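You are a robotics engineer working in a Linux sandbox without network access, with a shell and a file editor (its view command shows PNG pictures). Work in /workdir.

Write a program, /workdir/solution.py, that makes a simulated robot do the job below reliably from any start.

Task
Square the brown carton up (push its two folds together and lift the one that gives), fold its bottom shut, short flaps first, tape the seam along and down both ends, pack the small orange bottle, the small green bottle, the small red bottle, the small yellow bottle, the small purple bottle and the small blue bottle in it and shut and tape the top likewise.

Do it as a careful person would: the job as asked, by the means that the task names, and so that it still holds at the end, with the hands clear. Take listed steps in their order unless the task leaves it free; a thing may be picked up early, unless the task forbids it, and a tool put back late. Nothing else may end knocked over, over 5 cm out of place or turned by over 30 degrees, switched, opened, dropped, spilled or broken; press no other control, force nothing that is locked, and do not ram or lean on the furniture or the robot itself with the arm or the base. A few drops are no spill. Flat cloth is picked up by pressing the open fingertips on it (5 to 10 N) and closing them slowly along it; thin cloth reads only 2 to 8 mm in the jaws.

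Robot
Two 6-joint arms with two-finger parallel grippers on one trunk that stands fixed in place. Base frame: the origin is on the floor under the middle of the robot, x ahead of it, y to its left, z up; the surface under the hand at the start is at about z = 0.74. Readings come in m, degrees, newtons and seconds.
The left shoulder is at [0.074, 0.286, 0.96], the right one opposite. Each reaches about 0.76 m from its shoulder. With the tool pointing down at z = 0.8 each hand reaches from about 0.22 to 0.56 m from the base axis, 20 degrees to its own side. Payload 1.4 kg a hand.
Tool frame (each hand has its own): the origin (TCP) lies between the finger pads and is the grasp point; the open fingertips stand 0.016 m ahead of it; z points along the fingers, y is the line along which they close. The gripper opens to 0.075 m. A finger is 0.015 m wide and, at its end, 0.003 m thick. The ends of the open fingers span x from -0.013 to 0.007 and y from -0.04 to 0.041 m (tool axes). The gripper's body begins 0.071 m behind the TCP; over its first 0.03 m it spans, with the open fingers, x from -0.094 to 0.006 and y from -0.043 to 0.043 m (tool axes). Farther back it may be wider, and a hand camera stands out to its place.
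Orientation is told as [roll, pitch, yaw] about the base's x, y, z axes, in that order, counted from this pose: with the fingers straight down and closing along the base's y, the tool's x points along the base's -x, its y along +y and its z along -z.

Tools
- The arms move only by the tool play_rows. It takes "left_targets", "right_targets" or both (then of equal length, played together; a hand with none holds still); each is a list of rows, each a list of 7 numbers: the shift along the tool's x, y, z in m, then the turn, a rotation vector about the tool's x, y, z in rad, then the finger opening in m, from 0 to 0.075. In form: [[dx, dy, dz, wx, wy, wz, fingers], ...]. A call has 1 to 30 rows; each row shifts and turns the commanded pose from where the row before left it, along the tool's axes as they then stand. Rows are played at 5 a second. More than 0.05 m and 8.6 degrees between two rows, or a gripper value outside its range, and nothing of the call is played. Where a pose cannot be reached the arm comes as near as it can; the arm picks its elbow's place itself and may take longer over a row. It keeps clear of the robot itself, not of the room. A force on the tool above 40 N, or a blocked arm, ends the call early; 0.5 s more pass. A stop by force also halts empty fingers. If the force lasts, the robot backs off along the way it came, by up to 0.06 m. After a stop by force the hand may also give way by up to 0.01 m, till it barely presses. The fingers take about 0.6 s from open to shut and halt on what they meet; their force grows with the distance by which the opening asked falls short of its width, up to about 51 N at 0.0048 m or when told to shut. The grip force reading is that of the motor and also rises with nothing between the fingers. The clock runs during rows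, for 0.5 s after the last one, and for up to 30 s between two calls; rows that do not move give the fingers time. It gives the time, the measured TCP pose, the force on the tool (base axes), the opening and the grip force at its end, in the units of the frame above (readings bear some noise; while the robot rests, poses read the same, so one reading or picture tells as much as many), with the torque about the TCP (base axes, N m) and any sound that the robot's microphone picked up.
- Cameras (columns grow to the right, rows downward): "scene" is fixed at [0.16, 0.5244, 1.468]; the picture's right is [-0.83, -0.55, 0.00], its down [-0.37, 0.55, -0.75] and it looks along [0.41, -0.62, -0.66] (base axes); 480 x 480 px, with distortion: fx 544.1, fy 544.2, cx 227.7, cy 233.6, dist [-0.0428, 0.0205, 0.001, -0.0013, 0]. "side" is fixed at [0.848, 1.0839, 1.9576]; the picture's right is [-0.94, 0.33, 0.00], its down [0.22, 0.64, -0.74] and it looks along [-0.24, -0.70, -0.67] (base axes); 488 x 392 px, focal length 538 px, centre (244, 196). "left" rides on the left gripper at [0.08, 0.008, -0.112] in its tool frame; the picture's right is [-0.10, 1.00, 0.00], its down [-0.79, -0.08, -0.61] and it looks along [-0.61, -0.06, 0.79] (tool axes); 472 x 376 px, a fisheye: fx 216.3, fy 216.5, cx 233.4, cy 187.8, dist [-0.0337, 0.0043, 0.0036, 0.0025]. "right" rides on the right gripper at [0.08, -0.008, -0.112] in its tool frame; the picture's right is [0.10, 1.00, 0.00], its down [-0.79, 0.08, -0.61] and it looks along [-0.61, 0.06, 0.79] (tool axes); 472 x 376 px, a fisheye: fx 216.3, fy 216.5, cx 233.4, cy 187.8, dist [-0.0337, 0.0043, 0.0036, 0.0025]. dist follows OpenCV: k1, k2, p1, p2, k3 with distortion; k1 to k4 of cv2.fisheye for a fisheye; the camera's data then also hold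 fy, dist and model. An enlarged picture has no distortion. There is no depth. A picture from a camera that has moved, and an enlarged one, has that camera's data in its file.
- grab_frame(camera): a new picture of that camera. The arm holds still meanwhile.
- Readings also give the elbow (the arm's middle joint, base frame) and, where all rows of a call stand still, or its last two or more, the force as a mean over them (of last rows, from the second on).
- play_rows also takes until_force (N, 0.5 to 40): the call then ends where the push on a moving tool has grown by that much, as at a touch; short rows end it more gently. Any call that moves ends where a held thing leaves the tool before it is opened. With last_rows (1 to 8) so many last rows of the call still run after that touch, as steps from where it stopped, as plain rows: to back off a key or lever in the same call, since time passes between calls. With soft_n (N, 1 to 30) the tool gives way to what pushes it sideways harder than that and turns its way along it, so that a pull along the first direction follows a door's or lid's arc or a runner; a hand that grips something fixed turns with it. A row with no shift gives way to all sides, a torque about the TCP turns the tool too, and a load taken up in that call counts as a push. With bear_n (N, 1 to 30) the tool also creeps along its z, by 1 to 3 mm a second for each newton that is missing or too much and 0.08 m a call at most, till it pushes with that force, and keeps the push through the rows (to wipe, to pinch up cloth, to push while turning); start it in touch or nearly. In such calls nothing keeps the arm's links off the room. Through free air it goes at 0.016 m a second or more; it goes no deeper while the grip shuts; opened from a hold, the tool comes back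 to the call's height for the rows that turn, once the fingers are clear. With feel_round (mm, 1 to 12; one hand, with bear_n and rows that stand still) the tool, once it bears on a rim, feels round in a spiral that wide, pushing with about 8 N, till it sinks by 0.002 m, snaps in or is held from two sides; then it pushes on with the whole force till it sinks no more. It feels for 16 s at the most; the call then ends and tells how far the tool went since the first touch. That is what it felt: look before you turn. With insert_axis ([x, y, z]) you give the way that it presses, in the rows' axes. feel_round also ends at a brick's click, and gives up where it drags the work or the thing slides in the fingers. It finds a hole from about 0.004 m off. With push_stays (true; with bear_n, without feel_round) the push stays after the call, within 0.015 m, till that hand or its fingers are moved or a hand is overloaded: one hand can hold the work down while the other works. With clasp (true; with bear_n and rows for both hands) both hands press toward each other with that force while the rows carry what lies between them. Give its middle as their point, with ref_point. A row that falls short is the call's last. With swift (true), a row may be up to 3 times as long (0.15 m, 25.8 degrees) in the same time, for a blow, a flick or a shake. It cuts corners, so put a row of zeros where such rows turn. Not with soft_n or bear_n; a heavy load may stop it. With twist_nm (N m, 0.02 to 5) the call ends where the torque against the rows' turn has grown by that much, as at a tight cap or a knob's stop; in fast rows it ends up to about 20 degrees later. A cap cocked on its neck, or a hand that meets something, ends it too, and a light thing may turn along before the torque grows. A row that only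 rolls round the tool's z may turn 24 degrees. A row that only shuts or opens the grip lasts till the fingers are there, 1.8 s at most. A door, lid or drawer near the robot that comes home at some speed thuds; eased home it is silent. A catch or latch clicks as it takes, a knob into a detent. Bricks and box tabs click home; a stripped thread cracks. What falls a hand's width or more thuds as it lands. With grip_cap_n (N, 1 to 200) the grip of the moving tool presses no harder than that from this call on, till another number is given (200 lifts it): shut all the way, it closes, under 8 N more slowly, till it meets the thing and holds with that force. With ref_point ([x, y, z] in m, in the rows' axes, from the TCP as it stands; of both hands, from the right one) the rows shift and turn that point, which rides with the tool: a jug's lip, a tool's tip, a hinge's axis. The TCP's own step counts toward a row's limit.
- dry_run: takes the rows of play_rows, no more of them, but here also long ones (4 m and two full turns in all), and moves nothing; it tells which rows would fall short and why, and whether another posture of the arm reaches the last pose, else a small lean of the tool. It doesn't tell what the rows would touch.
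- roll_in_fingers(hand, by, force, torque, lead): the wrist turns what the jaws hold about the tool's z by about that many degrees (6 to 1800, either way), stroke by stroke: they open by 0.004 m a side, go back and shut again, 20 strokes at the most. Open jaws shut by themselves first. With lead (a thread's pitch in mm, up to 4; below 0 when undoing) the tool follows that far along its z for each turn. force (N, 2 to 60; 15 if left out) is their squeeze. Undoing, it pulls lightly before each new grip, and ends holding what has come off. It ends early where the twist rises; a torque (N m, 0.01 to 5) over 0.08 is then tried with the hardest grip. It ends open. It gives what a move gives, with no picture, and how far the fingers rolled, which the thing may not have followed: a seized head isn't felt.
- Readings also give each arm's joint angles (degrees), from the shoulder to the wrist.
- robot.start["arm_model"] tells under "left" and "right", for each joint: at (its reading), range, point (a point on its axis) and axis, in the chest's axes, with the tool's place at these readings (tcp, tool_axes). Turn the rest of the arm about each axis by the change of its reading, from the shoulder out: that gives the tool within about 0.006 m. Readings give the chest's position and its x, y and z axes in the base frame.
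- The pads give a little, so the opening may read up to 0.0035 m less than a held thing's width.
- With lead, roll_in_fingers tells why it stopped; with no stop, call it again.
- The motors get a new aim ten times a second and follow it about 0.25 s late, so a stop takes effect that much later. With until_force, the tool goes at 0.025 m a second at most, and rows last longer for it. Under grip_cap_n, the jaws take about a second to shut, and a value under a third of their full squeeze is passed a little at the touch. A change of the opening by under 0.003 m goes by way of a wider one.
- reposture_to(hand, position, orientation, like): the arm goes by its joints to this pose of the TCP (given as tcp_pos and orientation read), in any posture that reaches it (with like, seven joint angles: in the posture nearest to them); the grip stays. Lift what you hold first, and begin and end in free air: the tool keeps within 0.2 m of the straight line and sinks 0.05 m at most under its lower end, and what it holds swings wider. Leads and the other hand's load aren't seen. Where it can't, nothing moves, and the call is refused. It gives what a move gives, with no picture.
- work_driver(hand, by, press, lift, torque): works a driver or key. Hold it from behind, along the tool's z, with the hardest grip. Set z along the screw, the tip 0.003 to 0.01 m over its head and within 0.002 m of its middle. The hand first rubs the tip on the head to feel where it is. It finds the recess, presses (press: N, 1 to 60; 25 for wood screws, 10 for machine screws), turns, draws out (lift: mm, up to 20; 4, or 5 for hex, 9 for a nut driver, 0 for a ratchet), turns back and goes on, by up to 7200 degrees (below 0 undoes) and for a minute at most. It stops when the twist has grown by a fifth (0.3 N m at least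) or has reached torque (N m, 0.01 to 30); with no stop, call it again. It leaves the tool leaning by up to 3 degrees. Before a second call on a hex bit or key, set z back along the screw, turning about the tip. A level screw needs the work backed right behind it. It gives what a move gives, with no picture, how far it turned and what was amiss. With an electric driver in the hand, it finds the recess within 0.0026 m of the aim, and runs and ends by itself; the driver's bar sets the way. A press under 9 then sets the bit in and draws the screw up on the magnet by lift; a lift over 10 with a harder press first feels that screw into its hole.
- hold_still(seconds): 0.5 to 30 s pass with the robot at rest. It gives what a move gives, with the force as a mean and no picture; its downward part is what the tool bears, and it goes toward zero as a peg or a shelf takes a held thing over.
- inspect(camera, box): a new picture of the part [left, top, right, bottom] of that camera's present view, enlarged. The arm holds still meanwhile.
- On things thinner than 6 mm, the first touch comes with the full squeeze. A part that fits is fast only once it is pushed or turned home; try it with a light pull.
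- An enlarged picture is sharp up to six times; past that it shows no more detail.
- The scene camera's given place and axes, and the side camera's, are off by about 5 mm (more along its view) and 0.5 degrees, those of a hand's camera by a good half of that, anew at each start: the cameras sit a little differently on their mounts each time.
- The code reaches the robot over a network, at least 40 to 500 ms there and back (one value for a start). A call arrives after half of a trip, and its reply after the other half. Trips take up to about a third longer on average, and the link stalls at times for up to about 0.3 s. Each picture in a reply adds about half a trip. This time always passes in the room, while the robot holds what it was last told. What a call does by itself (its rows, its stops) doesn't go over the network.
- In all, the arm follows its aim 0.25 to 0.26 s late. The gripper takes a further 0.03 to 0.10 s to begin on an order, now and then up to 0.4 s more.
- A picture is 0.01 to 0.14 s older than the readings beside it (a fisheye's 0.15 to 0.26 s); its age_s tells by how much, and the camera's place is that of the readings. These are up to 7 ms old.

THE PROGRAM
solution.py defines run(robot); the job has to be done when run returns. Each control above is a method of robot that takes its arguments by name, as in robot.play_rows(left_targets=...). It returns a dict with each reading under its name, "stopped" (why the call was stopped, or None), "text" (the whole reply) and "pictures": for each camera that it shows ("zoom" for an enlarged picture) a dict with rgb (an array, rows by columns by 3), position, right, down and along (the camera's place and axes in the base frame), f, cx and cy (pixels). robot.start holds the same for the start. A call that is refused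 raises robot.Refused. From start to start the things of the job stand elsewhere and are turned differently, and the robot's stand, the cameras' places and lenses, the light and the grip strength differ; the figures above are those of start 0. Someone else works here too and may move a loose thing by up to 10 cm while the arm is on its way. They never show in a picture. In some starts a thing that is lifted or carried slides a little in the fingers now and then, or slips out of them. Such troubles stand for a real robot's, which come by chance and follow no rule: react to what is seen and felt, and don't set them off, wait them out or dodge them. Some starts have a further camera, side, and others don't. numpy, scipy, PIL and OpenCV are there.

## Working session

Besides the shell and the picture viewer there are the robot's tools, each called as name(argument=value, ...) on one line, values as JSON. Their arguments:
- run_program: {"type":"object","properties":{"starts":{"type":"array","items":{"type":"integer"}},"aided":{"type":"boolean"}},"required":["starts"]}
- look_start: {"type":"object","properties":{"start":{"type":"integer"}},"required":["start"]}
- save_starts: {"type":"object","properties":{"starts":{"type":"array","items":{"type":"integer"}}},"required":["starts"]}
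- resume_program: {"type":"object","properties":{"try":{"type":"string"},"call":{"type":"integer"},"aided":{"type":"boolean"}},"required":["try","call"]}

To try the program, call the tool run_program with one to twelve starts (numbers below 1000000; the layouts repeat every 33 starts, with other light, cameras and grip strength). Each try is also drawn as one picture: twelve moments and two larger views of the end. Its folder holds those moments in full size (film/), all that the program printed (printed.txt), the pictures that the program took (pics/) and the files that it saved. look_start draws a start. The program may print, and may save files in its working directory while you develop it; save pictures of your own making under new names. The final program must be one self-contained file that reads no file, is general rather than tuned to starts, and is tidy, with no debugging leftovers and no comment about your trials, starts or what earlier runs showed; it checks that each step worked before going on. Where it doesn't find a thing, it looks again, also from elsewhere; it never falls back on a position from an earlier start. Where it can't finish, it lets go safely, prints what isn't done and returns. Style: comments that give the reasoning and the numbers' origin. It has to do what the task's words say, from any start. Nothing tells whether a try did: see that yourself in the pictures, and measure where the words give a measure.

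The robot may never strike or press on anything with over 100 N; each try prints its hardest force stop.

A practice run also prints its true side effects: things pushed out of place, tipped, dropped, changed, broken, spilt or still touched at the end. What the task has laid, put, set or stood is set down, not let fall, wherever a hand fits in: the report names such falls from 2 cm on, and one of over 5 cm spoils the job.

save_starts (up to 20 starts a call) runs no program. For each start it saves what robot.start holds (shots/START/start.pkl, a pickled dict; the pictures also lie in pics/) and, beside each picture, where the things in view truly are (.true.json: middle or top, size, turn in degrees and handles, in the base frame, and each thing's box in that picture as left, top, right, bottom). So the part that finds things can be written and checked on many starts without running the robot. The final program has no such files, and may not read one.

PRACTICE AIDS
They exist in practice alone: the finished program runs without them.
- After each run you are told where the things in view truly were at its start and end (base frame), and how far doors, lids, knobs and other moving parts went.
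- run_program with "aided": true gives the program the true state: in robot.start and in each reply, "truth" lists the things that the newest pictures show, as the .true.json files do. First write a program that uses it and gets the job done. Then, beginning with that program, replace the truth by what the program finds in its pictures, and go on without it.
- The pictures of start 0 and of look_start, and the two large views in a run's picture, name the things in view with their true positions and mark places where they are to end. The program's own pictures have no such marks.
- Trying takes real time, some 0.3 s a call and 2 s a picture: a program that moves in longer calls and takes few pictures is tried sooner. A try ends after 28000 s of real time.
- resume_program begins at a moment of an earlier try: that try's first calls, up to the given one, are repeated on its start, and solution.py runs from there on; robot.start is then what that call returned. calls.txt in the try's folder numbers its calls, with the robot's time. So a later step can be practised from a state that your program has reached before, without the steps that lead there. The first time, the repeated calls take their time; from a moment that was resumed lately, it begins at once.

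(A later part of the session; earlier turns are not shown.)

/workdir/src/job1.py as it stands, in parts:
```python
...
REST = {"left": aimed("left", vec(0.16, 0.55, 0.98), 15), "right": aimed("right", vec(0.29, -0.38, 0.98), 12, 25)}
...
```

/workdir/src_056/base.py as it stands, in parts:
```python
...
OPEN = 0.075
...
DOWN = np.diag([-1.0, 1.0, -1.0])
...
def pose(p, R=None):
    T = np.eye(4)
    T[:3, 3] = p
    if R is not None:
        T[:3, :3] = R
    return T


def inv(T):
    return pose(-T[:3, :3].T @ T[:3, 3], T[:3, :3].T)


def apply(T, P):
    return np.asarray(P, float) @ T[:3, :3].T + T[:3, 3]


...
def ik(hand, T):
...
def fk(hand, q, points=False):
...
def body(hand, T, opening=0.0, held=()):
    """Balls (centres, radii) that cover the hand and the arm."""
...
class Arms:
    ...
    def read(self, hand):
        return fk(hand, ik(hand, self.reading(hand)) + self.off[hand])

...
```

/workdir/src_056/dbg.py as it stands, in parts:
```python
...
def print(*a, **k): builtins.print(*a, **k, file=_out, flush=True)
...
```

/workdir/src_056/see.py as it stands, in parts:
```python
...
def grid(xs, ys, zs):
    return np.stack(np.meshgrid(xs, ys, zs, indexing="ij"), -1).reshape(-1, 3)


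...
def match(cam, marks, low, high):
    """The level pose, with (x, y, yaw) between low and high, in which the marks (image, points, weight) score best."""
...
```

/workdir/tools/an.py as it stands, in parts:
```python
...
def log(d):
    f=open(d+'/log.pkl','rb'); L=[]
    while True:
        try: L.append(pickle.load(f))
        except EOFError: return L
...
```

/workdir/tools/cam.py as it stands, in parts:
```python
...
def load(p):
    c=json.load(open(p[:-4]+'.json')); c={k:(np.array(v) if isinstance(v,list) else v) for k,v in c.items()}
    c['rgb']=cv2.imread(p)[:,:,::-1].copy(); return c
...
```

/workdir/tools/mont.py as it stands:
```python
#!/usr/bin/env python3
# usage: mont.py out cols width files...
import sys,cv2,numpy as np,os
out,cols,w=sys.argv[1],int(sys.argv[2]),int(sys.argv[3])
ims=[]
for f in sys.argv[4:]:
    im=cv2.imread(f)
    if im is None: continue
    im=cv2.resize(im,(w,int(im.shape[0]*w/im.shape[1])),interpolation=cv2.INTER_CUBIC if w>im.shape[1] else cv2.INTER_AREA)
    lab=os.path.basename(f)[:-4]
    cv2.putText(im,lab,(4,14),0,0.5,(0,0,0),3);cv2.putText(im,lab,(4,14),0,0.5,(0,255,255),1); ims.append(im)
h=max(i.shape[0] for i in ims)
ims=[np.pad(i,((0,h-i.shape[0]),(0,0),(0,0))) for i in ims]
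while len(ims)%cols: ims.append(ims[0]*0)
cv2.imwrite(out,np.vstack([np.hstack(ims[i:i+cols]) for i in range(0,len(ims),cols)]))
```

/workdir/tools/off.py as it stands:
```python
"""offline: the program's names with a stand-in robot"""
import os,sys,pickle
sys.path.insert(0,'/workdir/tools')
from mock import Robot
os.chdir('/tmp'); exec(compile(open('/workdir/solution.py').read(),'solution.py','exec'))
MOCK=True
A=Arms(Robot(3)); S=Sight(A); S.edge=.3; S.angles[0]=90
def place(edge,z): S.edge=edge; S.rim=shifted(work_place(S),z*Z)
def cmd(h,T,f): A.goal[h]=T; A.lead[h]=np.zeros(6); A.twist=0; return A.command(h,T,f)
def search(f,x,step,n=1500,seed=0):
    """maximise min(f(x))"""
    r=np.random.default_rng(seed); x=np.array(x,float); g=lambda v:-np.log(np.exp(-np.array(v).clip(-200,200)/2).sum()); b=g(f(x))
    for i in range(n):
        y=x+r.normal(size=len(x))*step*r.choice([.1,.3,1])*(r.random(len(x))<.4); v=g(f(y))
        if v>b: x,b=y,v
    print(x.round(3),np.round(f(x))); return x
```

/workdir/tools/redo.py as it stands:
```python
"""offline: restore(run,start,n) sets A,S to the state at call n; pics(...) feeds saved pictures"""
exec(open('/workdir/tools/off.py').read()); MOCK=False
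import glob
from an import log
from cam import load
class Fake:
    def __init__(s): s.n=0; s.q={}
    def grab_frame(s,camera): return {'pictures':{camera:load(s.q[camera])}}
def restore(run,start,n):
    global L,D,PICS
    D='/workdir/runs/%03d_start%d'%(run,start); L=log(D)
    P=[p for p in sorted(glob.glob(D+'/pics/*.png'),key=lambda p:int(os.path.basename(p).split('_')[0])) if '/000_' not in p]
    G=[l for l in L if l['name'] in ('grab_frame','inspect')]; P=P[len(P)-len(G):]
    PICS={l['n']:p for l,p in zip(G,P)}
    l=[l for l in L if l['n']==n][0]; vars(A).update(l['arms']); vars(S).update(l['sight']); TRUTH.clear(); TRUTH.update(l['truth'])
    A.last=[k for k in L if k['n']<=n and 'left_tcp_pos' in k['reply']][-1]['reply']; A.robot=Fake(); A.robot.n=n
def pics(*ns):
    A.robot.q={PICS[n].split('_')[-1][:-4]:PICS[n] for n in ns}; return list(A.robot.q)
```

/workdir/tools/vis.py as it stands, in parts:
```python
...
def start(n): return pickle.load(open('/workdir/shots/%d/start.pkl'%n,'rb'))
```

View /workdir/v/a.png

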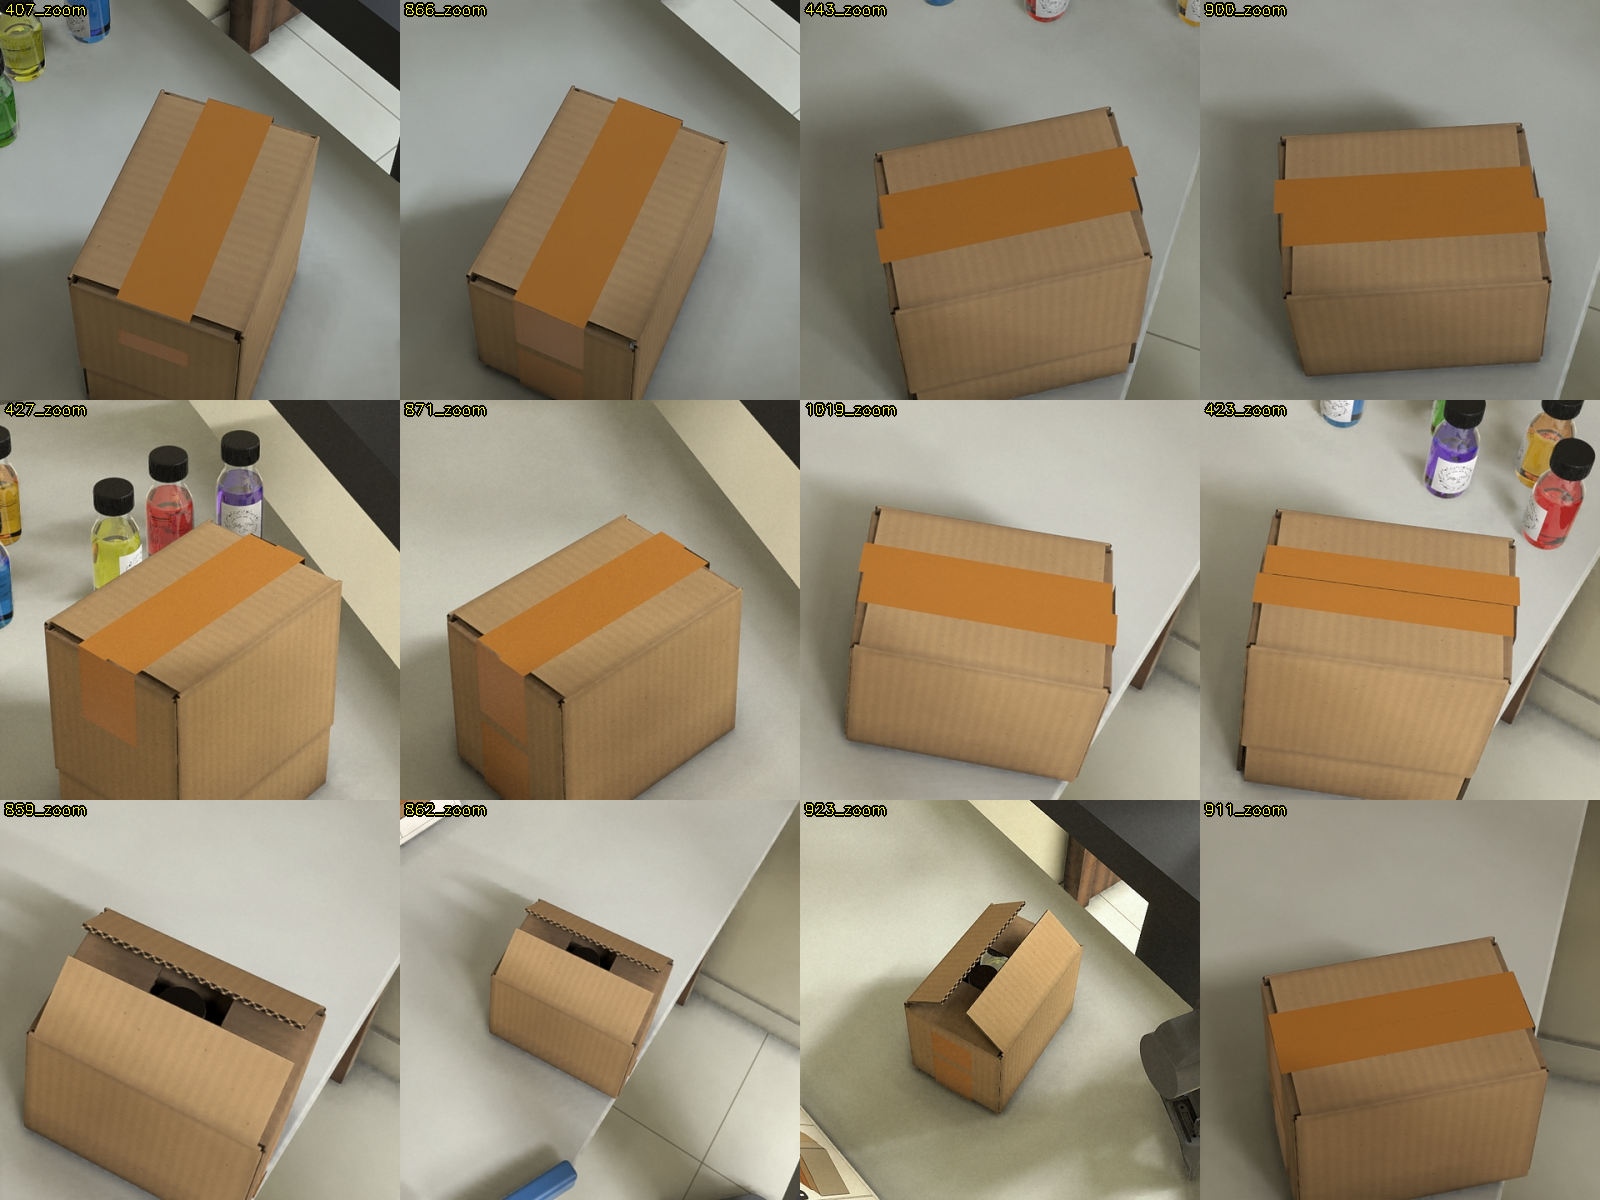

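```bash
cd /workdir; cat > tools/tp <<'E'
#!/bin/bash
# tp run start : the tape strokes in short
python3 - $1 $2 <<'P'
import sys,re
t=open('/workdir/runs/%03d_start%s/out.txt'%(int(sys.argv[1]),sys.argv[2])).read().split('\n'); o=''
for l in t:
    m=re.match(r'roll \[(.*?)\] #(\d+).*?F\((.*?)\).*G .* t(\d+)',l)
    if m: o+=' |%s f%s t%s'%(','.join(str(int(float(a))) for a in m[1].split()),','.join('%.0f'%float(a) for a in m[3].split()[::2]).replace('-0','0'),m[4])
    elif '> heard' in l and o: o+=' '+''.join('r' if a=='rip' else 'S' for a in re.findall('rip|snap',l))
    elif l.startswith('   tilt'): o=l
    elif l.startswith('   heard') or (o and l.startswith('Trouble')): print(o); o=''
P
E
chmod +x tools/tp; for s in 1 12 17 22 5; do echo "-- $s"; tools/tp 56 $s; done
```

```text
-- 1
   tilt 5 |-95,3,-63 f-6,-4 t94 |-94,-2,-31 f-6,-6 t95 r |-95,-1,-9 f-5,-6 t95 r |-68,1,27 f-1,-6 t95 r |-57,2,18 f-1,-5 t92 |-55,4,12 f-3,6 t92 r |-44,-3,14 f-2,4 t92 r |0,-2,17 f-3,4 t90 rrr |30,-7,17 f-3,5 t91 r |49,-5,18 f-2,6 t92 rr |65,-5,16 f-2,7 t92 r |75,1,16 f-3,5 t91 |109,7,-20 f-3,-4 t89 |90,7,-32 f0,-3 t89 |87,2,-42 f1,-4 t88 Sr |91,2,-44 f4,-3 t88 |95,1,-63 f5,-4 t89 |114,-4,-84 f3,-4 t88 |138,-5,-86 f2,-5 t89 |166,-5,-88 f2,-5 t89 |186,-3,-88 f-3,-4 t88 S |206,-4,-90 f1,-4 t88
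   tilt 0 |-91,3,-59 f-6,-5 t90 r |-94,-5,-29 f-5,-6 t91 r |-95,-2,-8 f-6,-6 t91 r |-68,-1,30 f-1,-6 t92 |-59,6,16 f-2,-4 t90 |-58,6,11 f-2,4 t90 r |-45,-1,15 f-3,4 t90 r |0,-4,17 f-1,3 t91 rr |28,-4,17 f-2,5 t91 r |50,-6,17 f-2,6 t92 rr |61,-5,16 f-2,7 t92 |95,7,-25 f-2,-4 t90 r |114,3,-14 f-2,-4 t91 |92,4,-26 f0,-3 t90 |85,-3,-38 f0,-4 t89 r |90,-2,-40 f3,-2 t90 |95,-2,-64 f5,-3 t90 Sr |114,0,-86 f3,-5 t90 |136,-1,-88 f2,-6 t90 |162,1,-91 f2,-5 t90 |188,1,-90 f-2,-4 t90 S |207,0,-92 f0,-4 t90
-- 12
   tilt 3 |-90,1,-58 f-4,-4 t94 r |-94,-2,-29 f-5,-7 t95 r |-95,-2,-9 f-4,-7 t95 r |-71,1,29 f0,-6 t95 r |-59,2,16 f-1,-4 t93 |-62,4,11 f-1,4 t93 r |-43,0,14 f-1,5 t93 r |-4,-1,15 f-2,4 t91 rrr |27,-4,15 f-2,2 t92 rr |52,-4,16 f-3,4 t92 rr |63,-3,14 f-3,4 t92 r |94,8,-18 f-1,-4 t90 |110,5,-9 f-3,-5 t91 |92,7,-22 f0,-4 t90 |85,4,-33 f1,-4 t89 r |89,2,-40 f3,-3 t90 |94,2,-62 f5,-3 t90 |113,-4,-81 f4,-4 t90 |139,-7,-83 f2,-4 t90 |161,-6,-89 f2,-6 t90 |185,-7,-85 f-2,-5 t91 |207,-8,-88 f0,-4 t91 S
   tilt 0 |-91,0,-55 f-5,-4 t90 r |-94,-2,-30 f-4,-7 t91 r |-94,-1,-9 f-6,-6 t91 r |-73,-1,28 f0,-6 t92 r |-63,1,20 f-2,-4 t91 |-66,6,12 f-2,4 t90 r |-45,0,15 f-1,6 t90 r |-4,-3,16 f-2,4 t90 rrr |27,-2,16 f-3,4 t91 rr |49,-2,16 f-3,5 t91 r |63,-2,15 f-4,6 t91 r |94,4,-17 f-2,-4 t89 r |117,0,-5 f-3,-4 t90 |95,2,-18 f0,-3 t90 |84,0,-29 f1,-3 t89 r |89,0,-38 f4,-3 t89 r |94,1,-63 f6,-3 t90 Sr |108,-1,-87 f2,-5 t89 |130,-1,-88 f2,-5 t89 |157,-2,-90 f2,-5 t89 |182,-1,-91 f-2,-4 t90 |200,-2,-94 f1,-4 t90 S
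-- 17
   tilt 5 |-91,1,-58 f-5,-4 t94 |-94,-7,-25 f-5,-6 t96 r |-95,-3,-6 f-5,-6 t96 r |-68,2,31 f0,-5 t96 r |-58,2,21 f-1,-5 t94 |-60,4,17 f-1,4 t94 r |-46,2,15 f-2,3 t93 r |-3,3,15 f-2,3 t89 rrr |27,0,14 f-3,2 t90 rr |54,-3,14 f-2,3 t91 rr |67,-4,14 f-2,4 t92 r |95,3,-2 f-1,-4 t91 r |110,4,-7 f-3,-5 t91 |91,3,-19 f0,-3 t90 |87,1,-13 f-1,-4 t90 |92,1,-46 f5,-4 t90 r |95,2,-67 f5,-3 t90 |117,-1,-87 f2,-5 t90 |140,-3,-89 f3,-3 t90 |165,-2,-90 f2,-5 t90 |190,0,-91 f-1,-5 t90 S |210,-2,-93 f0,-5 t90
   tilt 0 |-88,5,-59 f-5,-2 t105 |-80,-12,-13 f-2,-7 t109 |-57,0,15 f1,-4 t110 |-66,-3,18 f0,-5 t110 |-55,-4,14 f0,-4 t110 |-59,0,11 f1,1 t110 |-57,6,3 f-1,1 t112 |-39,31,-36 f0,-5 t106 |37,4,-33 f-2,-4 t107 |80,-15,-27 f-2,-4 t108 |86,-11,-36 f-4,-4 t106 |89,-5,-26 f-3,-3 t106 |105,-7,-9 f-4,-4 t107 |76,-6,-23 f-3,-4 t105 |54,9,-3 f-1,-3 t101 |53,5,-54 f-1,-3 t99 |61,1,-58 f1,-3 t100 |105,-11,-86 f3,-3 t106 |131,-13,-87 f4,-2 t109 |161,-14,-88 f3,-1 t112 |189,-12,-89 f-3,-3 t113 |209,-15,-88 f-1,-1 t114 |238,-19,-88 f3,-4 t115
   tilt 0 |-93,5,-63 f-6,-3 t89 r |-93,-9,-27 f-6,-7 t91 Sr |-95,-5,-5 f-5,-6 t92 r |-69,1,29 f0,-6 t92 r |-59,3,18 f-1,-4 t91 |-60,4,14 f-2,6 t91 r |-44,1,15 f-1,6 t90 r |-5,0,15 f-2,5 t91 rrr |25,-1,15 f-2,5 t91 rr |50,-3,15 f-3,4 t91 rr |60,-1,14 f-2,6 t91 |98,4,-19 f0,-5 t90 r |117,4,-18 f-3,-4 t90 |93,5,-30 f0,-3 t90 |86,-1,-28 f5,-4 t90 r |91,0,-50 f3,-3 t90 r |95,1,-66 f5,-3 t90 Sr |108,0,-88 f3,-4 t89 |129,0,-92 f2,-6 t89 |159,-1,-91 f2,-5 t89 |183,1,-90 f-2,-3 t89 |200,-1,-93 f-1,-4 t89 S
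-- 22
   tilt 6 |-92,3,-60 f-5,-5 t97 |-93,0,-32 f-5,-6 t97 rr |-95,0,-8 f-5,-6 t97 r |-70,2,27 f0,-5 t97 r |-60,2,19 f-2,-5 t95 |-59,1,14 f-2,5 t95 r |-47,0,15 f-1,5 t95 r |-4,1,16 f-1,4 t91 rrrr |27,-2,16 f-3,4 t92 rr |51,-3,16 f-2,4 t92 rr |63,-3,16 f-2,5 t92 |95,7,-18 f-1,-4 t90 |111,5,-8 f-2,-5 t91 |93,5,-21 f0,-3 t91 |84,6,-31 f2,-5 t90 r |88,5,-38 f4,-3 t90 r |92,2,-62 f5,-3 t91 |112,-5,-85 f2,-6 t90 |136,-4,-87 f4,-5 t91 |161,-5,-90 f2,-5 t91 |185,-3,-92 f-2,-4 t91 S |204,-4,-94 f0,-4 t91
   tilt 0 |-87,4,-59 f-5,-3 t95 rSr |-90,-7,-28 f-5,-6 t96 |-95,-3,-7 f-4,-6 t96 |-72,0,28 f0,-5 t98 |-62,1,18 f-2,-4 t96 |-65,3,14 f-2,4 t96 |-45,1,15 f-1,3 t96 |-3,0,16 f-3,4 t97 S |26,0,16 f-2,5 t97 |48,-2,16 f-4,5 t96 |62,0,15 f-3,6 t95 |95,6,-20 f-2,-5 t94 |116,3,-10 f-3,-5 t95 |95,4,-23 f0,-4 t94 |84,4,-31 f1,-4 t93 r |89,4,-39 f4,-4 t93 r |94,3,-65 f5,-3 t93 Sr |110,-5,-86 f3,-4 t94 |132,-5,-89 f4,-6 t94 |156,-6,-91 f2,-4 t95 |183,-5,-89 f-2,-4 t95 S |203,-7,-93 f1,-5 t96
   tilt 0 |-90,4,-61 f-6,-3 t89 r |-93,-2,-29 f-6,-5 t91 Sr |-95,0,-9 f-6,-6 t91 r |-72,4,30 f1,-5 t93 |-63,8,19 f-2,-4 t91 |-65,6,15 f-1,6 t91 r |-47,3,15 f-3,4 t91 r |-11,4,17 f-2,5 t91 rr |20,5,16 f-2,3 t91 rrr |50,4,17 f-3,4 t91 rr |69,2,16 f-2,2 t91 r |94,4,-9 f-3,-3 t90 |111,3,2 f-3,-4 t91 |95,3,-9 f0,-3 t91 |85,12,-8 f5,-3 t90 |90,11,-42 f4,-3 t90 |94,7,-64 f5,-3 t91 SrSr |108,-2,-86 f3,-5 t90 |129,-2,-90 f3,-5 t90 |154,-1,-94 f2,-6 t90 |176,0,-94 f-2,-4 t90 |196,-1,-97 f0,-5 t90 S
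   tilt 0 |-90,-1,-56 f-6,-3 t91 r |-93,-3,-26 f-6,-6 t93 Sr |-95,0,-8 f-6,-5 t93 r |-71,7,30 f0,-5 t94 r |-58,8,24 f-2,-4 t93 |-62,8,20 f-2,6 t93 r |-50,8,15 f-2,4 t92 |-10,8,16 f-2,4 t92 rr |23,7,16 f-3,2 t92 rr |55,5,16 f-2,3 t92 rr |69,3,15 f-3,3 t92 r |95,9,-8 f-3,-4 t91 |113,8,5 f-3,-4 t92 |95,6,-7 f0,-3 t92 |87,21,-8 f4,-3 t91 |92,15,-42 f4,-3 t92 |95,7,-68 f4,-2 t92 SrSr |115,0,-83 f2,-6 t91 |136,1,-86 f2,-6 t91 |159,1,-90 f3,-6 t91 |183,4,-90 f-2,-3 t91 |203,3,-93 f1,-4 t91 S
-- 5
   tilt 5 |-91,-1,-59 f-4,-5 t98 r |-94,-3,-28 f-5,-7 t100 r |-95,0,-7 f-5,-6 t100 r |-69,4,28 f1,-5 t99 |-57,2,19 f-2,-5 t97 |-56,4,14 f-2,5 t96 r |-44,1,15 f-3,3 t96 r |1,-4,16 f-3,4 t93 rr |29,-6,16 f0,4 t94 rr |53,-9,17 f-3,5 t95 rr |69,-10,15 f-3,5 t94 r |102,3,-31 f-2,-4 t91 |117,-2,-15 f-3,-5 t93 |95,0,-27 f1,-3 t92 |88,-11,-19 f2,-3 t92 r |93,-6,-51 f4,-3 t91 r |96,-3,-71 f5,-2 t92 |121,-2,-86 f2,-5 t92 |146,0,-89 f3,-5 t92 |171,0,-91 f2,-4 t93 |193,1,-90 f-2,-4 t93 S |212,0,-93 f0,-4 t93
   tilt 2 |-92,0,-59 f-4,-4 t92 rSr |-94,-7,-24 f-5,-5 t94 Sr |-95,-4,-6 f-5,-7 t94 r |-70,2,27 f0,-6 t94 r |-60,6,16 f-2,-4 t92 |-61,8,13 f-1,4 t92 r |-44,3,15 f-3,6 t92 r |-2,-1,17 f0,3 t91 rrr |25,0,17 f-1,4 t91 r |49,-2,17 f-3,4 t91 rr |62,-1,16 f-2,6 t91 |96,7,-21 f-1,-3 t89 r |115,4,-6 f-4,-4 t91 |96,3,-20 f0,-3 t90 |87,3,-31 f2,-3 t90 r |91,3,-38 f4,-3 t90 r |96,3,-65 f5,-2 t90 Sr |113,-3,-85 f2,-6 t90 |138,-4,-86 f3,-6 t90 |168,-5,-85 f2,-5 t91 |189,-3,-87 f-3,-4 t90 S |206,-4,-90 f1,-4 t90
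```

```bash
cd /workdir/tools; cat > /tmp/p11.py <<'E'
exec(open('/workdir/tools/redo.py').read())
def rd(r,h): return pose(r[h+"_tcp_pos"], Rotation.from_euler("xyz", r[h+"_orientation"], degrees=True).as_matrix() @ DOWN)
def trace(run,st,h,name,a,b):
    print('--',st,name)
    for l in log('/workdir/runs/%03d_start%d'%(run,st)):
        if a<=l['n']<=b and l['name']=='play_rows':
            t={t['name']:t for t in l['reply'].get('truth',[])}.get(name)
            if t: T=fk(h,ik(h,rd(l['reply'],h))+l['arms']['off'][h]); print(l['n'],'%.0f'%l['reply']['time_s'],np.round(t['centre'],3),'t%.0f'%t.get('tilt',0),(apply(inv(T),t['centre'])*1000).round(),'w%.1f g%.0f'%(l['reply'][h+'_grip_width']*1000,l['reply'][h+'_grip_force']))
import sys
trace(56,17,'left','blue tape gun',765,800)
trace(56,22,'left','blue tape gun',810,840)
trace(56,5,'left','blue tape gun',150,158)
E
python3 - < /tmp/p11.py; cd ..; grep -n "lifted" runs/056_start{17,22}/out.txt | cut -c1-50; for a in "22 526" "5 553" "7 629"; do set -- $a; grep -B3 -A2 "^!! $2" runs/056_start$1/out.txt | cut -c1-130; done
```

```text
-- 17 blue tape gun
765 1219 [ 0.294 -0.062  0.973] t110 [ 55. -22.  27.] w21.8 g52
767 1222 [ 0.309 -0.058  0.994] t110 [ 57. -21.  28.] w21.8 g52
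769 1225 [ 0.332 -0.051  1.002] t110 [ 56. -20.  28.] w21.8 g52
771 1227 [ 0.332 -0.051  1.002] t110 [ 54. -19.  30.] w21.8 g52
773 1228 [ 0.338 -0.051  0.994] t112 [ 52. -20.  34.] w21.8 g52
774 1230 [ 0.339 -0.051  0.994] t112 [ 52. -19.  34.] w21.8 g52
775 1232 [ 0.339 -0.051  0.992] t112 [ 52. -19.  35.] w21.8 g52
777 1235 [ 0.34  -0.05   0.992] t112 [ 52. -19.  35.] w21.8 g52
778 1240 [ 0.403 -0.024  0.961] t106 [ 53. -19.  36.] w21.8 g52
779 1244 [ 0.501 -0.018  0.962] t107 [ 53. -17.  36.] w21.8 g52
780 1249 [ 0.575 -0.006  0.963] t108 [ 52. -15.  37.] w21.8 g52
781 1253 [0.609 0.014 0.94 ] t106 [ 52. -14.  37.] w21.8 g52
782 1256 [0.61  0.014 0.94 ] t106 [ 52. -14.  38.] w21.8 g52
783 1257 [0.61  0.014 0.94 ] t106 [ 52. -14.  38.] w21.8 g52
784 1258 [0.61  0.014 0.94 ] t106 [ 52. -14.  38.] w21.8 g52
785 1258 [0.61  0.014 0.94 ] t106 [ 52. -14.  38.] w21.8 g52
786 1260 [0.61  0.015 0.941] t106 [ 51. -14.  37.] w21.8 g52
787 1262 [0.611 0.021 0.945] t106 [ 51. -14.  38.] w21.8 g52
788 1265 [0.628 0.028 0.961] t107 [ 52. -14.  37.] w21.8 g52
789 1266 [0.614 0.022 0.94 ] t105 [ 49. -12.  35.] w21.8 g52
791 1268 [0.606 0.023 0.947] t101 [ 47. -12.  34.] w21.8 g52
793 1270 [0.61  0.021 0.89 ] t99 [ 46. -12.  35.] w21.8 g52
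795 1272 [0.609 0.019 0.889] t100 [ 47. -12.  34.] w21.8 g52
797 1274 [0.618 0.017 0.88 ] t106 [ 53. -14.  36.] w21.8 g52
798 1277 [0.619 0.018 0.89 ] t109 [ 52. -13.  34.] w21.8 g52
799 1279 [0.619 0.019 0.895] t112 [ 53. -14.  33.] w21.8 g52
800 1280 [0.631 0.02  0.896] t113 [ 53. -17.  38.] w21.8 g52
-- 22 blue tape gun
810 1246 [0.326 0.329 0.769] t0 [51. -9. 97.] w59.8 g0
812 1249 [0.326 0.329 0.769] t0 [53. -7. 43.] w59.8 g0
813 1250 [0.326 0.329 0.769] t0 [54. -2. 44.] w59.8 g0
814 1252 [0.326 0.329 0.769] t0 [53. -4. -2.] w59.8 g0
815 1253 [0.324 0.33  0.769] t0 [53. -7. -2.] w21.9 g49
816 1254 [0.32  0.332 0.797] t1 [53. -8.  1.] w21.8 g50
819 1265 [0.316 0.152 0.975] t69 [ 49. -17.   9.] w21.8 g50
821 1271 [ 0.205 -0.057  0.916] t96 [ 56. -15.  -1.] w21.8 g50
823 1273 [ 0.213 -0.052  0.913] t95 [ 54. -18.  -1.] w21.8 g50
825 1274 [ 0.215 -0.05   0.91 ] t95 [ 54. -17.  -1.] w21.8 g50
827 1275 [ 0.216 -0.049  0.909] t94 [ 54. -17.  -1.] w21.8 g50
829 1276 [ 0.214 -0.051  0.91 ] t95 [ 54. -17.  -1.] w21.8 g50
831 1278 [ 0.227 -0.045  0.909] t95 [ 53. -20.  -0.] w21.8 g50
833 1280 [ 0.231 -0.052  0.94 ] t96 [ 54. -21.   0.] w21.8 g50
835 1282 [ 0.23  -0.047  0.962] t96 [ 53. -21.   1.] w21.8 g50
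837 1286 [ 0.265 -0.035  1.008] t98 [ 53. -19.   2.] w21.8 g50
839 1289 [ 0.29  -0.025  1.01 ] t96 [ 52. -17.   2.] w21.8 g50
-- 5 blue tape gun
151 288 [0.537 0.359 0.769] t0 [-54.  29.  66.] w59.7 g0
152 290 [0.537 0.359 0.769] t0 [-53.  32.  22.] w59.7 g0
153 291 [0.537 0.359 0.769] t0 [-53.  32.  22.] w21.7 g53
154 293 [0.53  0.359 0.788] t2 [-51.  33.  24.] w21.7 g53
155 296 [0.495 0.327 0.769] t0 [-53. -26. 108.] w0.0 g40
runs/056_start17/out.txt:58:lifted #176 | l e(-4 0
runs/056_start17/out.txt:127:lifted #328 | l e(-2 
runs/056_start17/out.txt:340:lifted #752 | l e(-1 
runs/056_start17/out.txt:414:lifted #916 | l e(-1 
runs/056_start17/out.txt:465:lifted #989 | l e(-1 
runs/056_start22/out.txt:66:lifted #211 | l e(-2 -
runs/056_start22/out.txt:128:lifted #341 | l e(-1 
runs/056_start22/out.txt:358:lifted #816 | l e(-1 
runs/056_start22/out.txt:426:lifted #960 | l e(-1 
runs/056_start22/out.txt:479:lifted #1058 | l e(-7
runs/056_start22/out.txt:526:lifted #1139 | l e(-7
  spot#520 right b(-9 -7; 1.01) p(-11 -6; 1.01) r(-9 -8; 1.00)
gripped red #523 | r e(2 -0 1; 0 -0 -0) F(-1.5 -0.4 -0.5) w31.6 | C [0.399, 0.072, 0.804] y22 t90 bB90 W88 lB90
   stow [ 0.053 -0.028  0.   ] 36 [ -2.5 -10. ] 90 [0. 0.] 8
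!! 526 stopped in row 1 (right hand): the held thing left the tool; the commanded pose is now the measured one [] [0.3111 0.1058]
Trouble: the held thing left the tool.
end #526 | l e(-0 -0 -0; 0 0 0) F(0.4 0.0 1.2) w74.8 | r e(-0 -0 -0; 0 0 0) F(-0.3 0.2 0.8) w0.0 | C [0.399, 0.072, 0.804] y22 t90
   noted [ 52. -28.  -0.]
  spot#547 right y(-5 -18; 1.01)
gripped yellow #551 | r e(1 1 -1; 0 -0 0) F(0.5 0.1 5.1) w31.5 | C [0.404, 0.074, 0.804] y29 t89 bB89 W90 lB90 rB90
!! 553 stopped in row 5 (right hand): the held thing left the tool; the commanded pose is now the measured one [] [0.4949 0.1011]
Trouble: the held thing left the tool.
end #553 | l e(-0 -0 -0; 0 0 0) F(-0.4 0.0 0.4) w74.9 | r e(-0 -0 -0; 0 0 0) F(0.4 0.4 0.2) w0.0 | C [0.404, 0.074, 0.804] y29 t89
  spot#623 right b(-12 -7; 1.01)
gripped blue #626 | r e(1 0 -0; -0 -1 -0) F(-1.6 0.4 2.1) w31.6 | C [0.452, 0.046, 0.804] y23 t88 bB88 W90 lB90 rB90
   stow [-0.     0.024  0.   ] 13 [2.5 5. ] 90 [2.5 5. ] 7
!! 629 stopped in row 21 (right hand): the held thing left the tool; the commanded pose is now the measured one [] [0.3853 0.0933]
Trouble: the held thing left the tool.
end #629 | l e(-0 -0 -0; 0 0 0) F(0.8 -0.5 -0.1) w74.8 | r e(-0 -0 -0; 0 0 0) F(1.1 0.5 0.2) w0.0 | C [0.452, 0.046, 0.804] y23 t8
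```

```bash
cd /workdir/tools; sed -i '/^trace(56/d' /tmp/p11.py; cp /tmp/p11.py trace.py; cat > /tmp/p12.py <<'E'
exec(open('/workdir/tools/trace.py').read())
trace(56,17,'left','blue tape gun',749,762)
trace(56,22,'right','small red bottle',523,527)
trace(56,5,'right','small yellow bottle',551,554)
trace(56,7,'right','small blue bottle',626,630)
for st,n in ((22,526),(5,553),(7,629),(5,155)):
    l=[l for l in log('/workdir/runs/056_start%d'%st) if l['n']==n][0]; print(st,l['reply']['right_tcp_pos'],l['reply']['left_tcp_pos'],[t for t in l['reply']['text'].split('\n') if 'heard' in t])
trace(56,4,'right','small orange bottle',40,90)
E
python3 - < /tmp/p12.py; cd ..; tools/o 56 4 "1square" 170 | head -40
```

```text
-- 17 blue tape gun
749 1194 [0.386 0.321 0.769] t0 [ 45. -10.   0.] w60.2 g0
750 1195 [0.386 0.321 0.769] t0 [ 46. -11.  -2.] w60.2 g0
751 1196 [0.384 0.322 0.769] t0 [ 47. -14.  -3.] w21.8 g52
752 1198 [0.382 0.323 0.796] t1 [ 47. -14.  -0.] w21.8 g52
756 1207 [ 0.235 -0.064  0.962] t107 [ 58. -19.  28.] w21.8 g52
758 1210 [ 0.232 -0.079  0.903] t105 [ 57. -17.  27.] w21.8 g52
759 1212 [ 0.25  -0.074  0.908] t106 [ 57. -20.  26.] w21.8 g52
760 1212 [ 0.249 -0.075  0.908] t106 [ 57. -19.  27.] w21.8 g52
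761 1214 [ 0.26  -0.069  0.906] t105 [ 56. -24.  27.] w21.8 g52
-- 22 small red bottle
523 857 [ 0.467 -0.239  0.794] t2 [22.  5. 51.] w31.6 g50
525 859 [ 0.467 -0.24   0.793] t0 [40.  4. 72.] w0.0 g36
526 861 [ 0.467 -0.24   0.793] t0 [40.  5. 73.] w0.0 g36
-- 5 small yellow bottle
551 872 [ 0.485 -0.324  0.794] t0 [ 7. 18. 54.] w31.5 g53
553 874 [ 0.482 -0.322  0.793] t0 [12. 19. 79.] w0.0 g40
-- 7 small blue bottle
626 1004 [ 0.509 -0.411  0.794] t1 [-0. 11. 57.] w31.6 g51
628 1006 [ 0.5   -0.409  0.812] t3 [ 1.  9. 58.] w31.6 g51
629 1012 [ 0.625 -0.278  0.761] t90 [ 79. -40. 275.] w0.0 g28
22 [0.4639, -0.2376, 0.8852] [0.1624, 0.56, 1.0043] []
5 [0.483, -0.325, 0.8729] [0.1661, 0.5532, 0.9894] []
7 [0.5269, -0.2689, 1.035] [0.16, 0.5537, 1.0032] ['heard: thud']
5 [0.3701, -0.0711, 1.0185] [0.4061, 0.2833, 0.8448] []
-- 4 small orange bottle
40 82 [ 0.574 -0.302  0.793] t0 [ -74. -153.  137.] w69.7 g0
41 83 [ 0.574 -0.302  0.793] t0 [ -76. -153.  136.] w69.7 g0
42 84 [ 0.574 -0.302  0.793] t0 [ -67. -154.  138.] w69.7 g0
43 87 [ 0.574 -0.302  0.793] t0 [ -64. -154.  104.] w69.7 g0
44 88 [ 0.574 -0.302  0.793] t0 [ -72. -153.  103.] w69.7 g0
45 89 [ 0.574 -0.302  0.793] t0 [ -77. -153.  101.] w31.1 g51
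47 92 [ 0.574 -0.302  0.793] t0 [ -68. -153.  121.] w31.1 g51
48 96 [ 0.574 -0.302  0.793] t0 [-81. -60. 132.] w31.1 g51
49 98 [ 0.574 -0.302  0.793] t0 [-104.  -62.  106.] w31.1 g51
50 99 [ 0.574 -0.302  0.793] t0 [-104.  -62.  110.] w31.1 g51
51 102 [ 0.574 -0.302  0.793] t0 [-103.  -61.  111.] w65.1 g0
52 104 [ 0.574 -0.302  0.793] t0 [-104.  -63.  172.] w65.1 g0
54 109 [ 0.574 -0.302  0.793] t0 [70. 32. 93.] w70.1 g0
58 115 [ 0.574 -0.302  0.793] t0 [-169.   34.  163.] w75.0 g0
60 120 [ 0.574 -0.302  0.793] t0 [ 75.  31. 125.] w70.0 g0
64 125 [ 0.574 -0.302  0.793] t0 [-166.   38.  164.] w75.0 g0
66 130 [ 0.574 -0.302  0.793] t0 [75. 30. 94.] w70.0 g0
70 136 [ 0.574 -0.302  0.793] t0 [-167.   38.  165.] w75.0 g0
72 140 [ 0.574 -0.302  0.793] t0 [ 78.  32. 122.] w70.0 g0
76 146 [ 0.574 -0.302  0.793] t0 [-164.   38.  166.] w75.0 g0
78 150 [ 0.574 -0.302  0.793] t0 [77. 32. 93.] w70.0 g0
82 156 [ 0.574 -0.302  0.793] t0 [-166.   37.  166.] w75.0 g0
84 161 [ 0.574 -0.302  0.793] t0 [ 77.  31. 122.] w70.0 g0
89 164 [ 0.574 -0.302  0.793] t0 [ 87.  30. 120.] w70.0 g0
90 167 [ 0.574 -0.302  0.793] t0 [ 88.  30. 120.] w70.0 g0
== 1square_up @18 t=39
 spot#20 right g(33 -27; 1.13) y(30 -16; 1.09) r(54 -8; 1.07)
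 spot#22 right g(35 -33; 1.13) y(30 -21; 1.09) r(65 -7; 1.00)
gripped yellow #26 | r e(0 1 0; 0 0 0) F(-.6 -.2 5.5) w31.7 W2
 spot yellow [ .344 -.173 .87 ] [ .373 -.24 .74 ] .018
down #30 | r e(-9 -2 -2; 0 2 0) F(-2.1 -.9 8.6) w31.7 W2
 spot#34 right g(26 -34; 1.12) y(23 -27; 1.09) p(50 -22; 1.12)
 spot#36 right r(27 -28; 1.12)
 spot#38 right g(27 -42; 1.12) y(27 -34; 1.08) b(39 -52; 1.18) r(31 -28; 1.12)
gripped red #45 | r e(-4 -1 -1; 0 1 0) F(.5 .5 2.2) w31.1 W2
 spot red [ .434 -.185 .871] [ .448 -.255 .74 ] .018
down #49 | r e(-9 -1 -3; 0 2 0) F(-.3 .2 6.2) w31.1 W2
 spot#53 right y(19 -29; 1.07) g(21 -39; 1.10) r(25 -32; 1.11) b(31 -45; 1.17) p(37 -26; 1.13)
 spot#55 right p(11 -39; 1.11)
 spot#56 right p(11 -39; 1.11)
 spot#57 scene r(36 -2; 1.00) y(37 -1; .97)
 spot#59 right y(4 -31; 1.06) g(8 -38; 1.09) r(12 -31; 1.10) b(23 -53; .99) o(40 -36; 1.17)
 spot#61 right p(11 -38; 1.11)
 spot#62 right p(12 -37; 1.11)
 spot#63 scene r(36 -2; 1.00) y(36 0; .97)
 spot#65 right y(4 -32; 1.06) g(7 -38; 1.09) r(11 -32; 1.10) b(25 -55; .96) o(40 -36; 1.16)
 spot#67 right
 spot#68 right
 spot#69 scene r(36 -1; 1.00) y(36 -1; 1.00)
 spot#71 right y(4 -32; 1.06) g(7 -39; 1.09) r(12 -31; 1.09) b(24 -55; .97) o(42 -37; 1.14)
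 spot#73 right p(11 -38; 1.12)
 spot#74 right p(11 -38; 1.11)
 spot#75 scene r(36 -2; 1.00) y(36 -1; .98)
 spot#77 right y(4 -31; 1.06) g(7 -38; 1.09) r(11 -31; 1.09) b(24 -54; .97) o(40 -36; 1.15)
 spot#79 right
 spot#80 right
 spot#81 scene r(36 -2; 1.00) y(36 -1; .98)
 spot#83 right y(4 -32; 1.06) g(7 -38; 1.09) r(11 -31; 1.09) b(25 -55; .96) o(42 -36; 1.14)
 spot#85 right p(12 -38; 1.11)
Trouble: the orange bottle could not be gripped.
end #85 | l e(0 0 -5; 0 0 0) F(.1 .6 .9) w75.0 | r e(4 2 6; 0 -1 0) F(-1.9 -.7 .6) w70.0 W2
 refind None .75 .75
 look#94 s q0.75 K(.457 -.013 .745; -86) 2 0 0 0 0 err(-3 38 0; 90)
 look#99 slr q0.8 K(.421 -.019 .745; -85) 1 0 0 7 0 err(-39 33 1; -89) [-2.3 -2.1 -1.7 -2.6 .1 -1.7] [-3.7 -4.2 -2.2 2.1 3.3 -3.7]
 spot#101 right g(28 -48; 1.09) r(35 -40; 1.13) b(37 -58; 1.18) p(50 -36; 1.16)
```

```bash
cd /workdir; tools/o 56 4 . 200 | head -12; python3 tools/mont.py v/a.png 4 400 runs/056_start4/L0{0,1}*.png
```

```text
== 0survey @1 t=1
 look#7 s q0.74 K(.441 -.019 .745; -85) 2 0 0 0 0 err(499 41 742; -85)
 look#12 slr q0.77 K(.422 -.018 .745; -85) 2 0 0 0 0 err(480 42 742; -85) [-3.2 -2.4 -1.7 -1.4 -.1 -1.8] [-3.1 -4.2 -1.6 2.4 4. -3.9]
 gun [.039 .021 . ] 2
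 spot#14 right g(34 -44; 1.13) y(29 -28; 1.08) b(49 -58; 1.18) r(40 -29; 1.13) p(64 -33; 1.13)
 spot#15 scene g(33 6; .85) y(33 0; .97)
 spot#17 right y(1 -30; 1.03) r(7 -27; 1.08) b(21 -51; 1.04) o(41 -36; 1.14)
== 1square_up @18 t=39
 spot#20 right g(33 -27; 1.13) y(30 -16; 1.09) r(54 -8; 1.07)
 spot#22 right g(35 -33; 1.13) y(30 -21; 1.09) r(65 -7; 1.00)
gripped yellow #26 | r e(0 1 0; 0 0 0) F(-.6 -.2 5.5) w31.7 W2
 spot yellow [ .344 -.173 .87 ] [ .373 -.24 .74 ] .018
```

View /workdir/v/a.png

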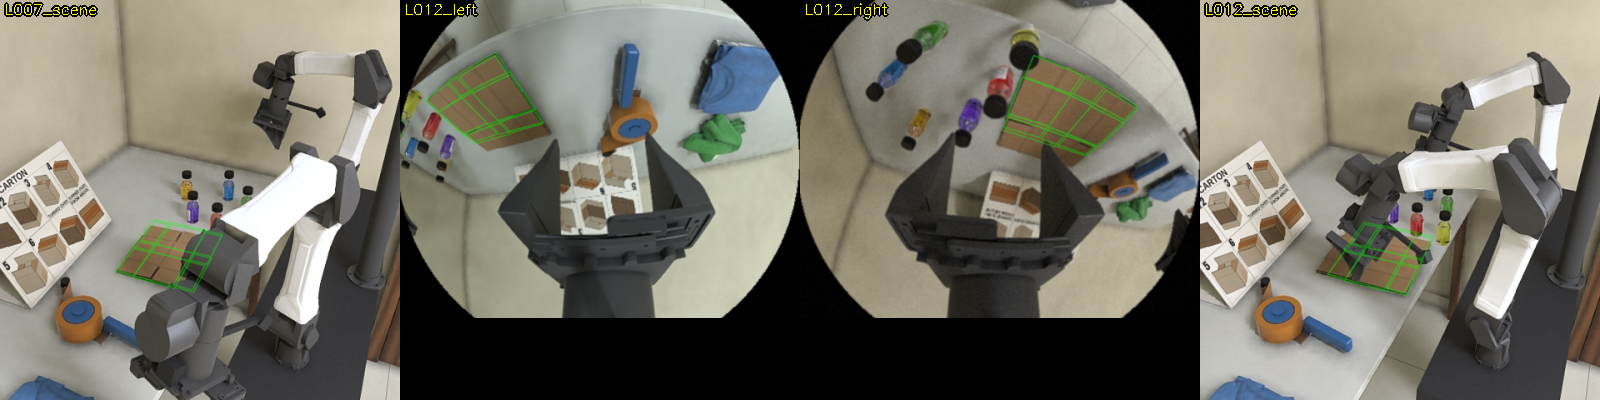

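```bash
cd /workdir/tools; cat > /tmp/p13.py <<'E'
exec(open('/workdir/tools/redo.py').read())
import json
out=[]
for s in sorted(int(a) for a in os.listdir('/workdir/shots')):
    st=pickle.load(open('/workdir/shots/%d/start.pkl'%s,'rb')); c=st['pictures']['scene']; T={}
    for f in glob.glob('/workdir/shots/%d/pics/*.true.json'%s): T.update({t['name']:t for t in json.load(open(f))['things']})
    P=grid(np.linspace(.33,.53,5),np.linspace(-.08,.12,5),(.75,.9)); B,r=body('left',REST['left'],OPEN); e=np.array(c['position'])
    u=P-e; u/=np.linalg.norm(u,axis=1)[:,None]; d=np.linalg.norm(np.cross(u[:,None],(B-e)[None]),axis=2)-np.minimum(r,.045)
    out.append('%d:%s y%s h%.0f'%(s,(e*100).round().astype(int),T.get('brown carton',{}).get('yaw'),100*(d.min(1)<0).mean()))
print(' '.join(out)); print(ik('left',REST['left']))
E
python3 - < /tmp/p13.py
```

```text
0:[ 16  52 147] y-71.0 h0 1:[ 69  32 155] y-97.0 h0 2:[ 43  56 147] y-16.0 h0 3:[ 72  60 154] y-65.0 h0 4:[ -1  93 160] yNone h44 5:[ 33  52 152] y-89.0 h0 6:[ 20  92 150] y-106.0 h0 7:[ 36  68 186] y-89.0 h0 8:[ 72  34 154] y-88.0 h0 9:[ 26  38 158] y-53.0 h0 10:[ 60  58 138] y-130.0 h0 11:[ 29  43 159] y-48.0 h0 12:[ 71  81 155] y-119.0 h0 13:[ 47  37 154] y-113.0 h0 14:[ 69  41 152] y-2.0 h0 15:[ 82  39 144] y-108.0 h0 16:[ 13  42 157] y-123.0 h0 17:[ 29  45 154] y-65.0 h0 18:[ 44  69 133] y-104.0 h0 19:[ 38  53 153] y-85.0 h0 20:[ 79  51 155] y-53.0 h0 21:[ 27  67 139] y-53.0 h0 22:[ 70  38 150] y-118.0 h0 23:[ 31  65 141] y-53.0 h0 24:[  6  89 151] y-76.0 h28 25:[ 35  63 189] y-89.0 h0 26:[ 43  49 152] y-90.0 h0 27:[  6  89 166] y-60.0 h4 28:[ 25  91 160] y-84.0 h0 29:[  1  38 165] y-109.0 h0 30:[  1  63 181] yNone h0 31:[ 29  57 144] yNone h0 32:[ 71 105 206] y-70.0 h0
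[-68.1986  -5.737  105.754   64.983   90.      -0.    ]
```

```bash
cd /workdir; tools/o 56 22 "#87[0-9]" 150 | grep -A3 "^!! 877" | cut -c1-250; ls runs/056_start22/pics | grep -E "^92[0-9].*png" | tr '\n' ' '; ls runs/056_start7/pics | grep -E "^6[6-9][0-9].*png" | tr '\n' ' '; python3 tools/mont.py v/a.png 4 400 runs/056_start22/pics/924_left.png runs/056_start22/pics/1067_left.png $(ls runs/056_start7/pics/6[7-9][0-9]_{right,scene}.png | sed -n '1,8p;12,13p')
```

```text
923_zoom.png 924_left.png 925_right.png 661_right.png 665_right.png 668_zoom.png 669_left.png 670_right.png 676_scene.png 679_scene.png 680_left.png 681_right.png 682_left.png 683_right.png 684_scene.png 686_right.png 687_scene.png 689_right.png 690_scene.png 692_right.png 693_scene.png 695_right.png 696_scene.png 697_zoom.png 698_left.png 699_right.png 
```

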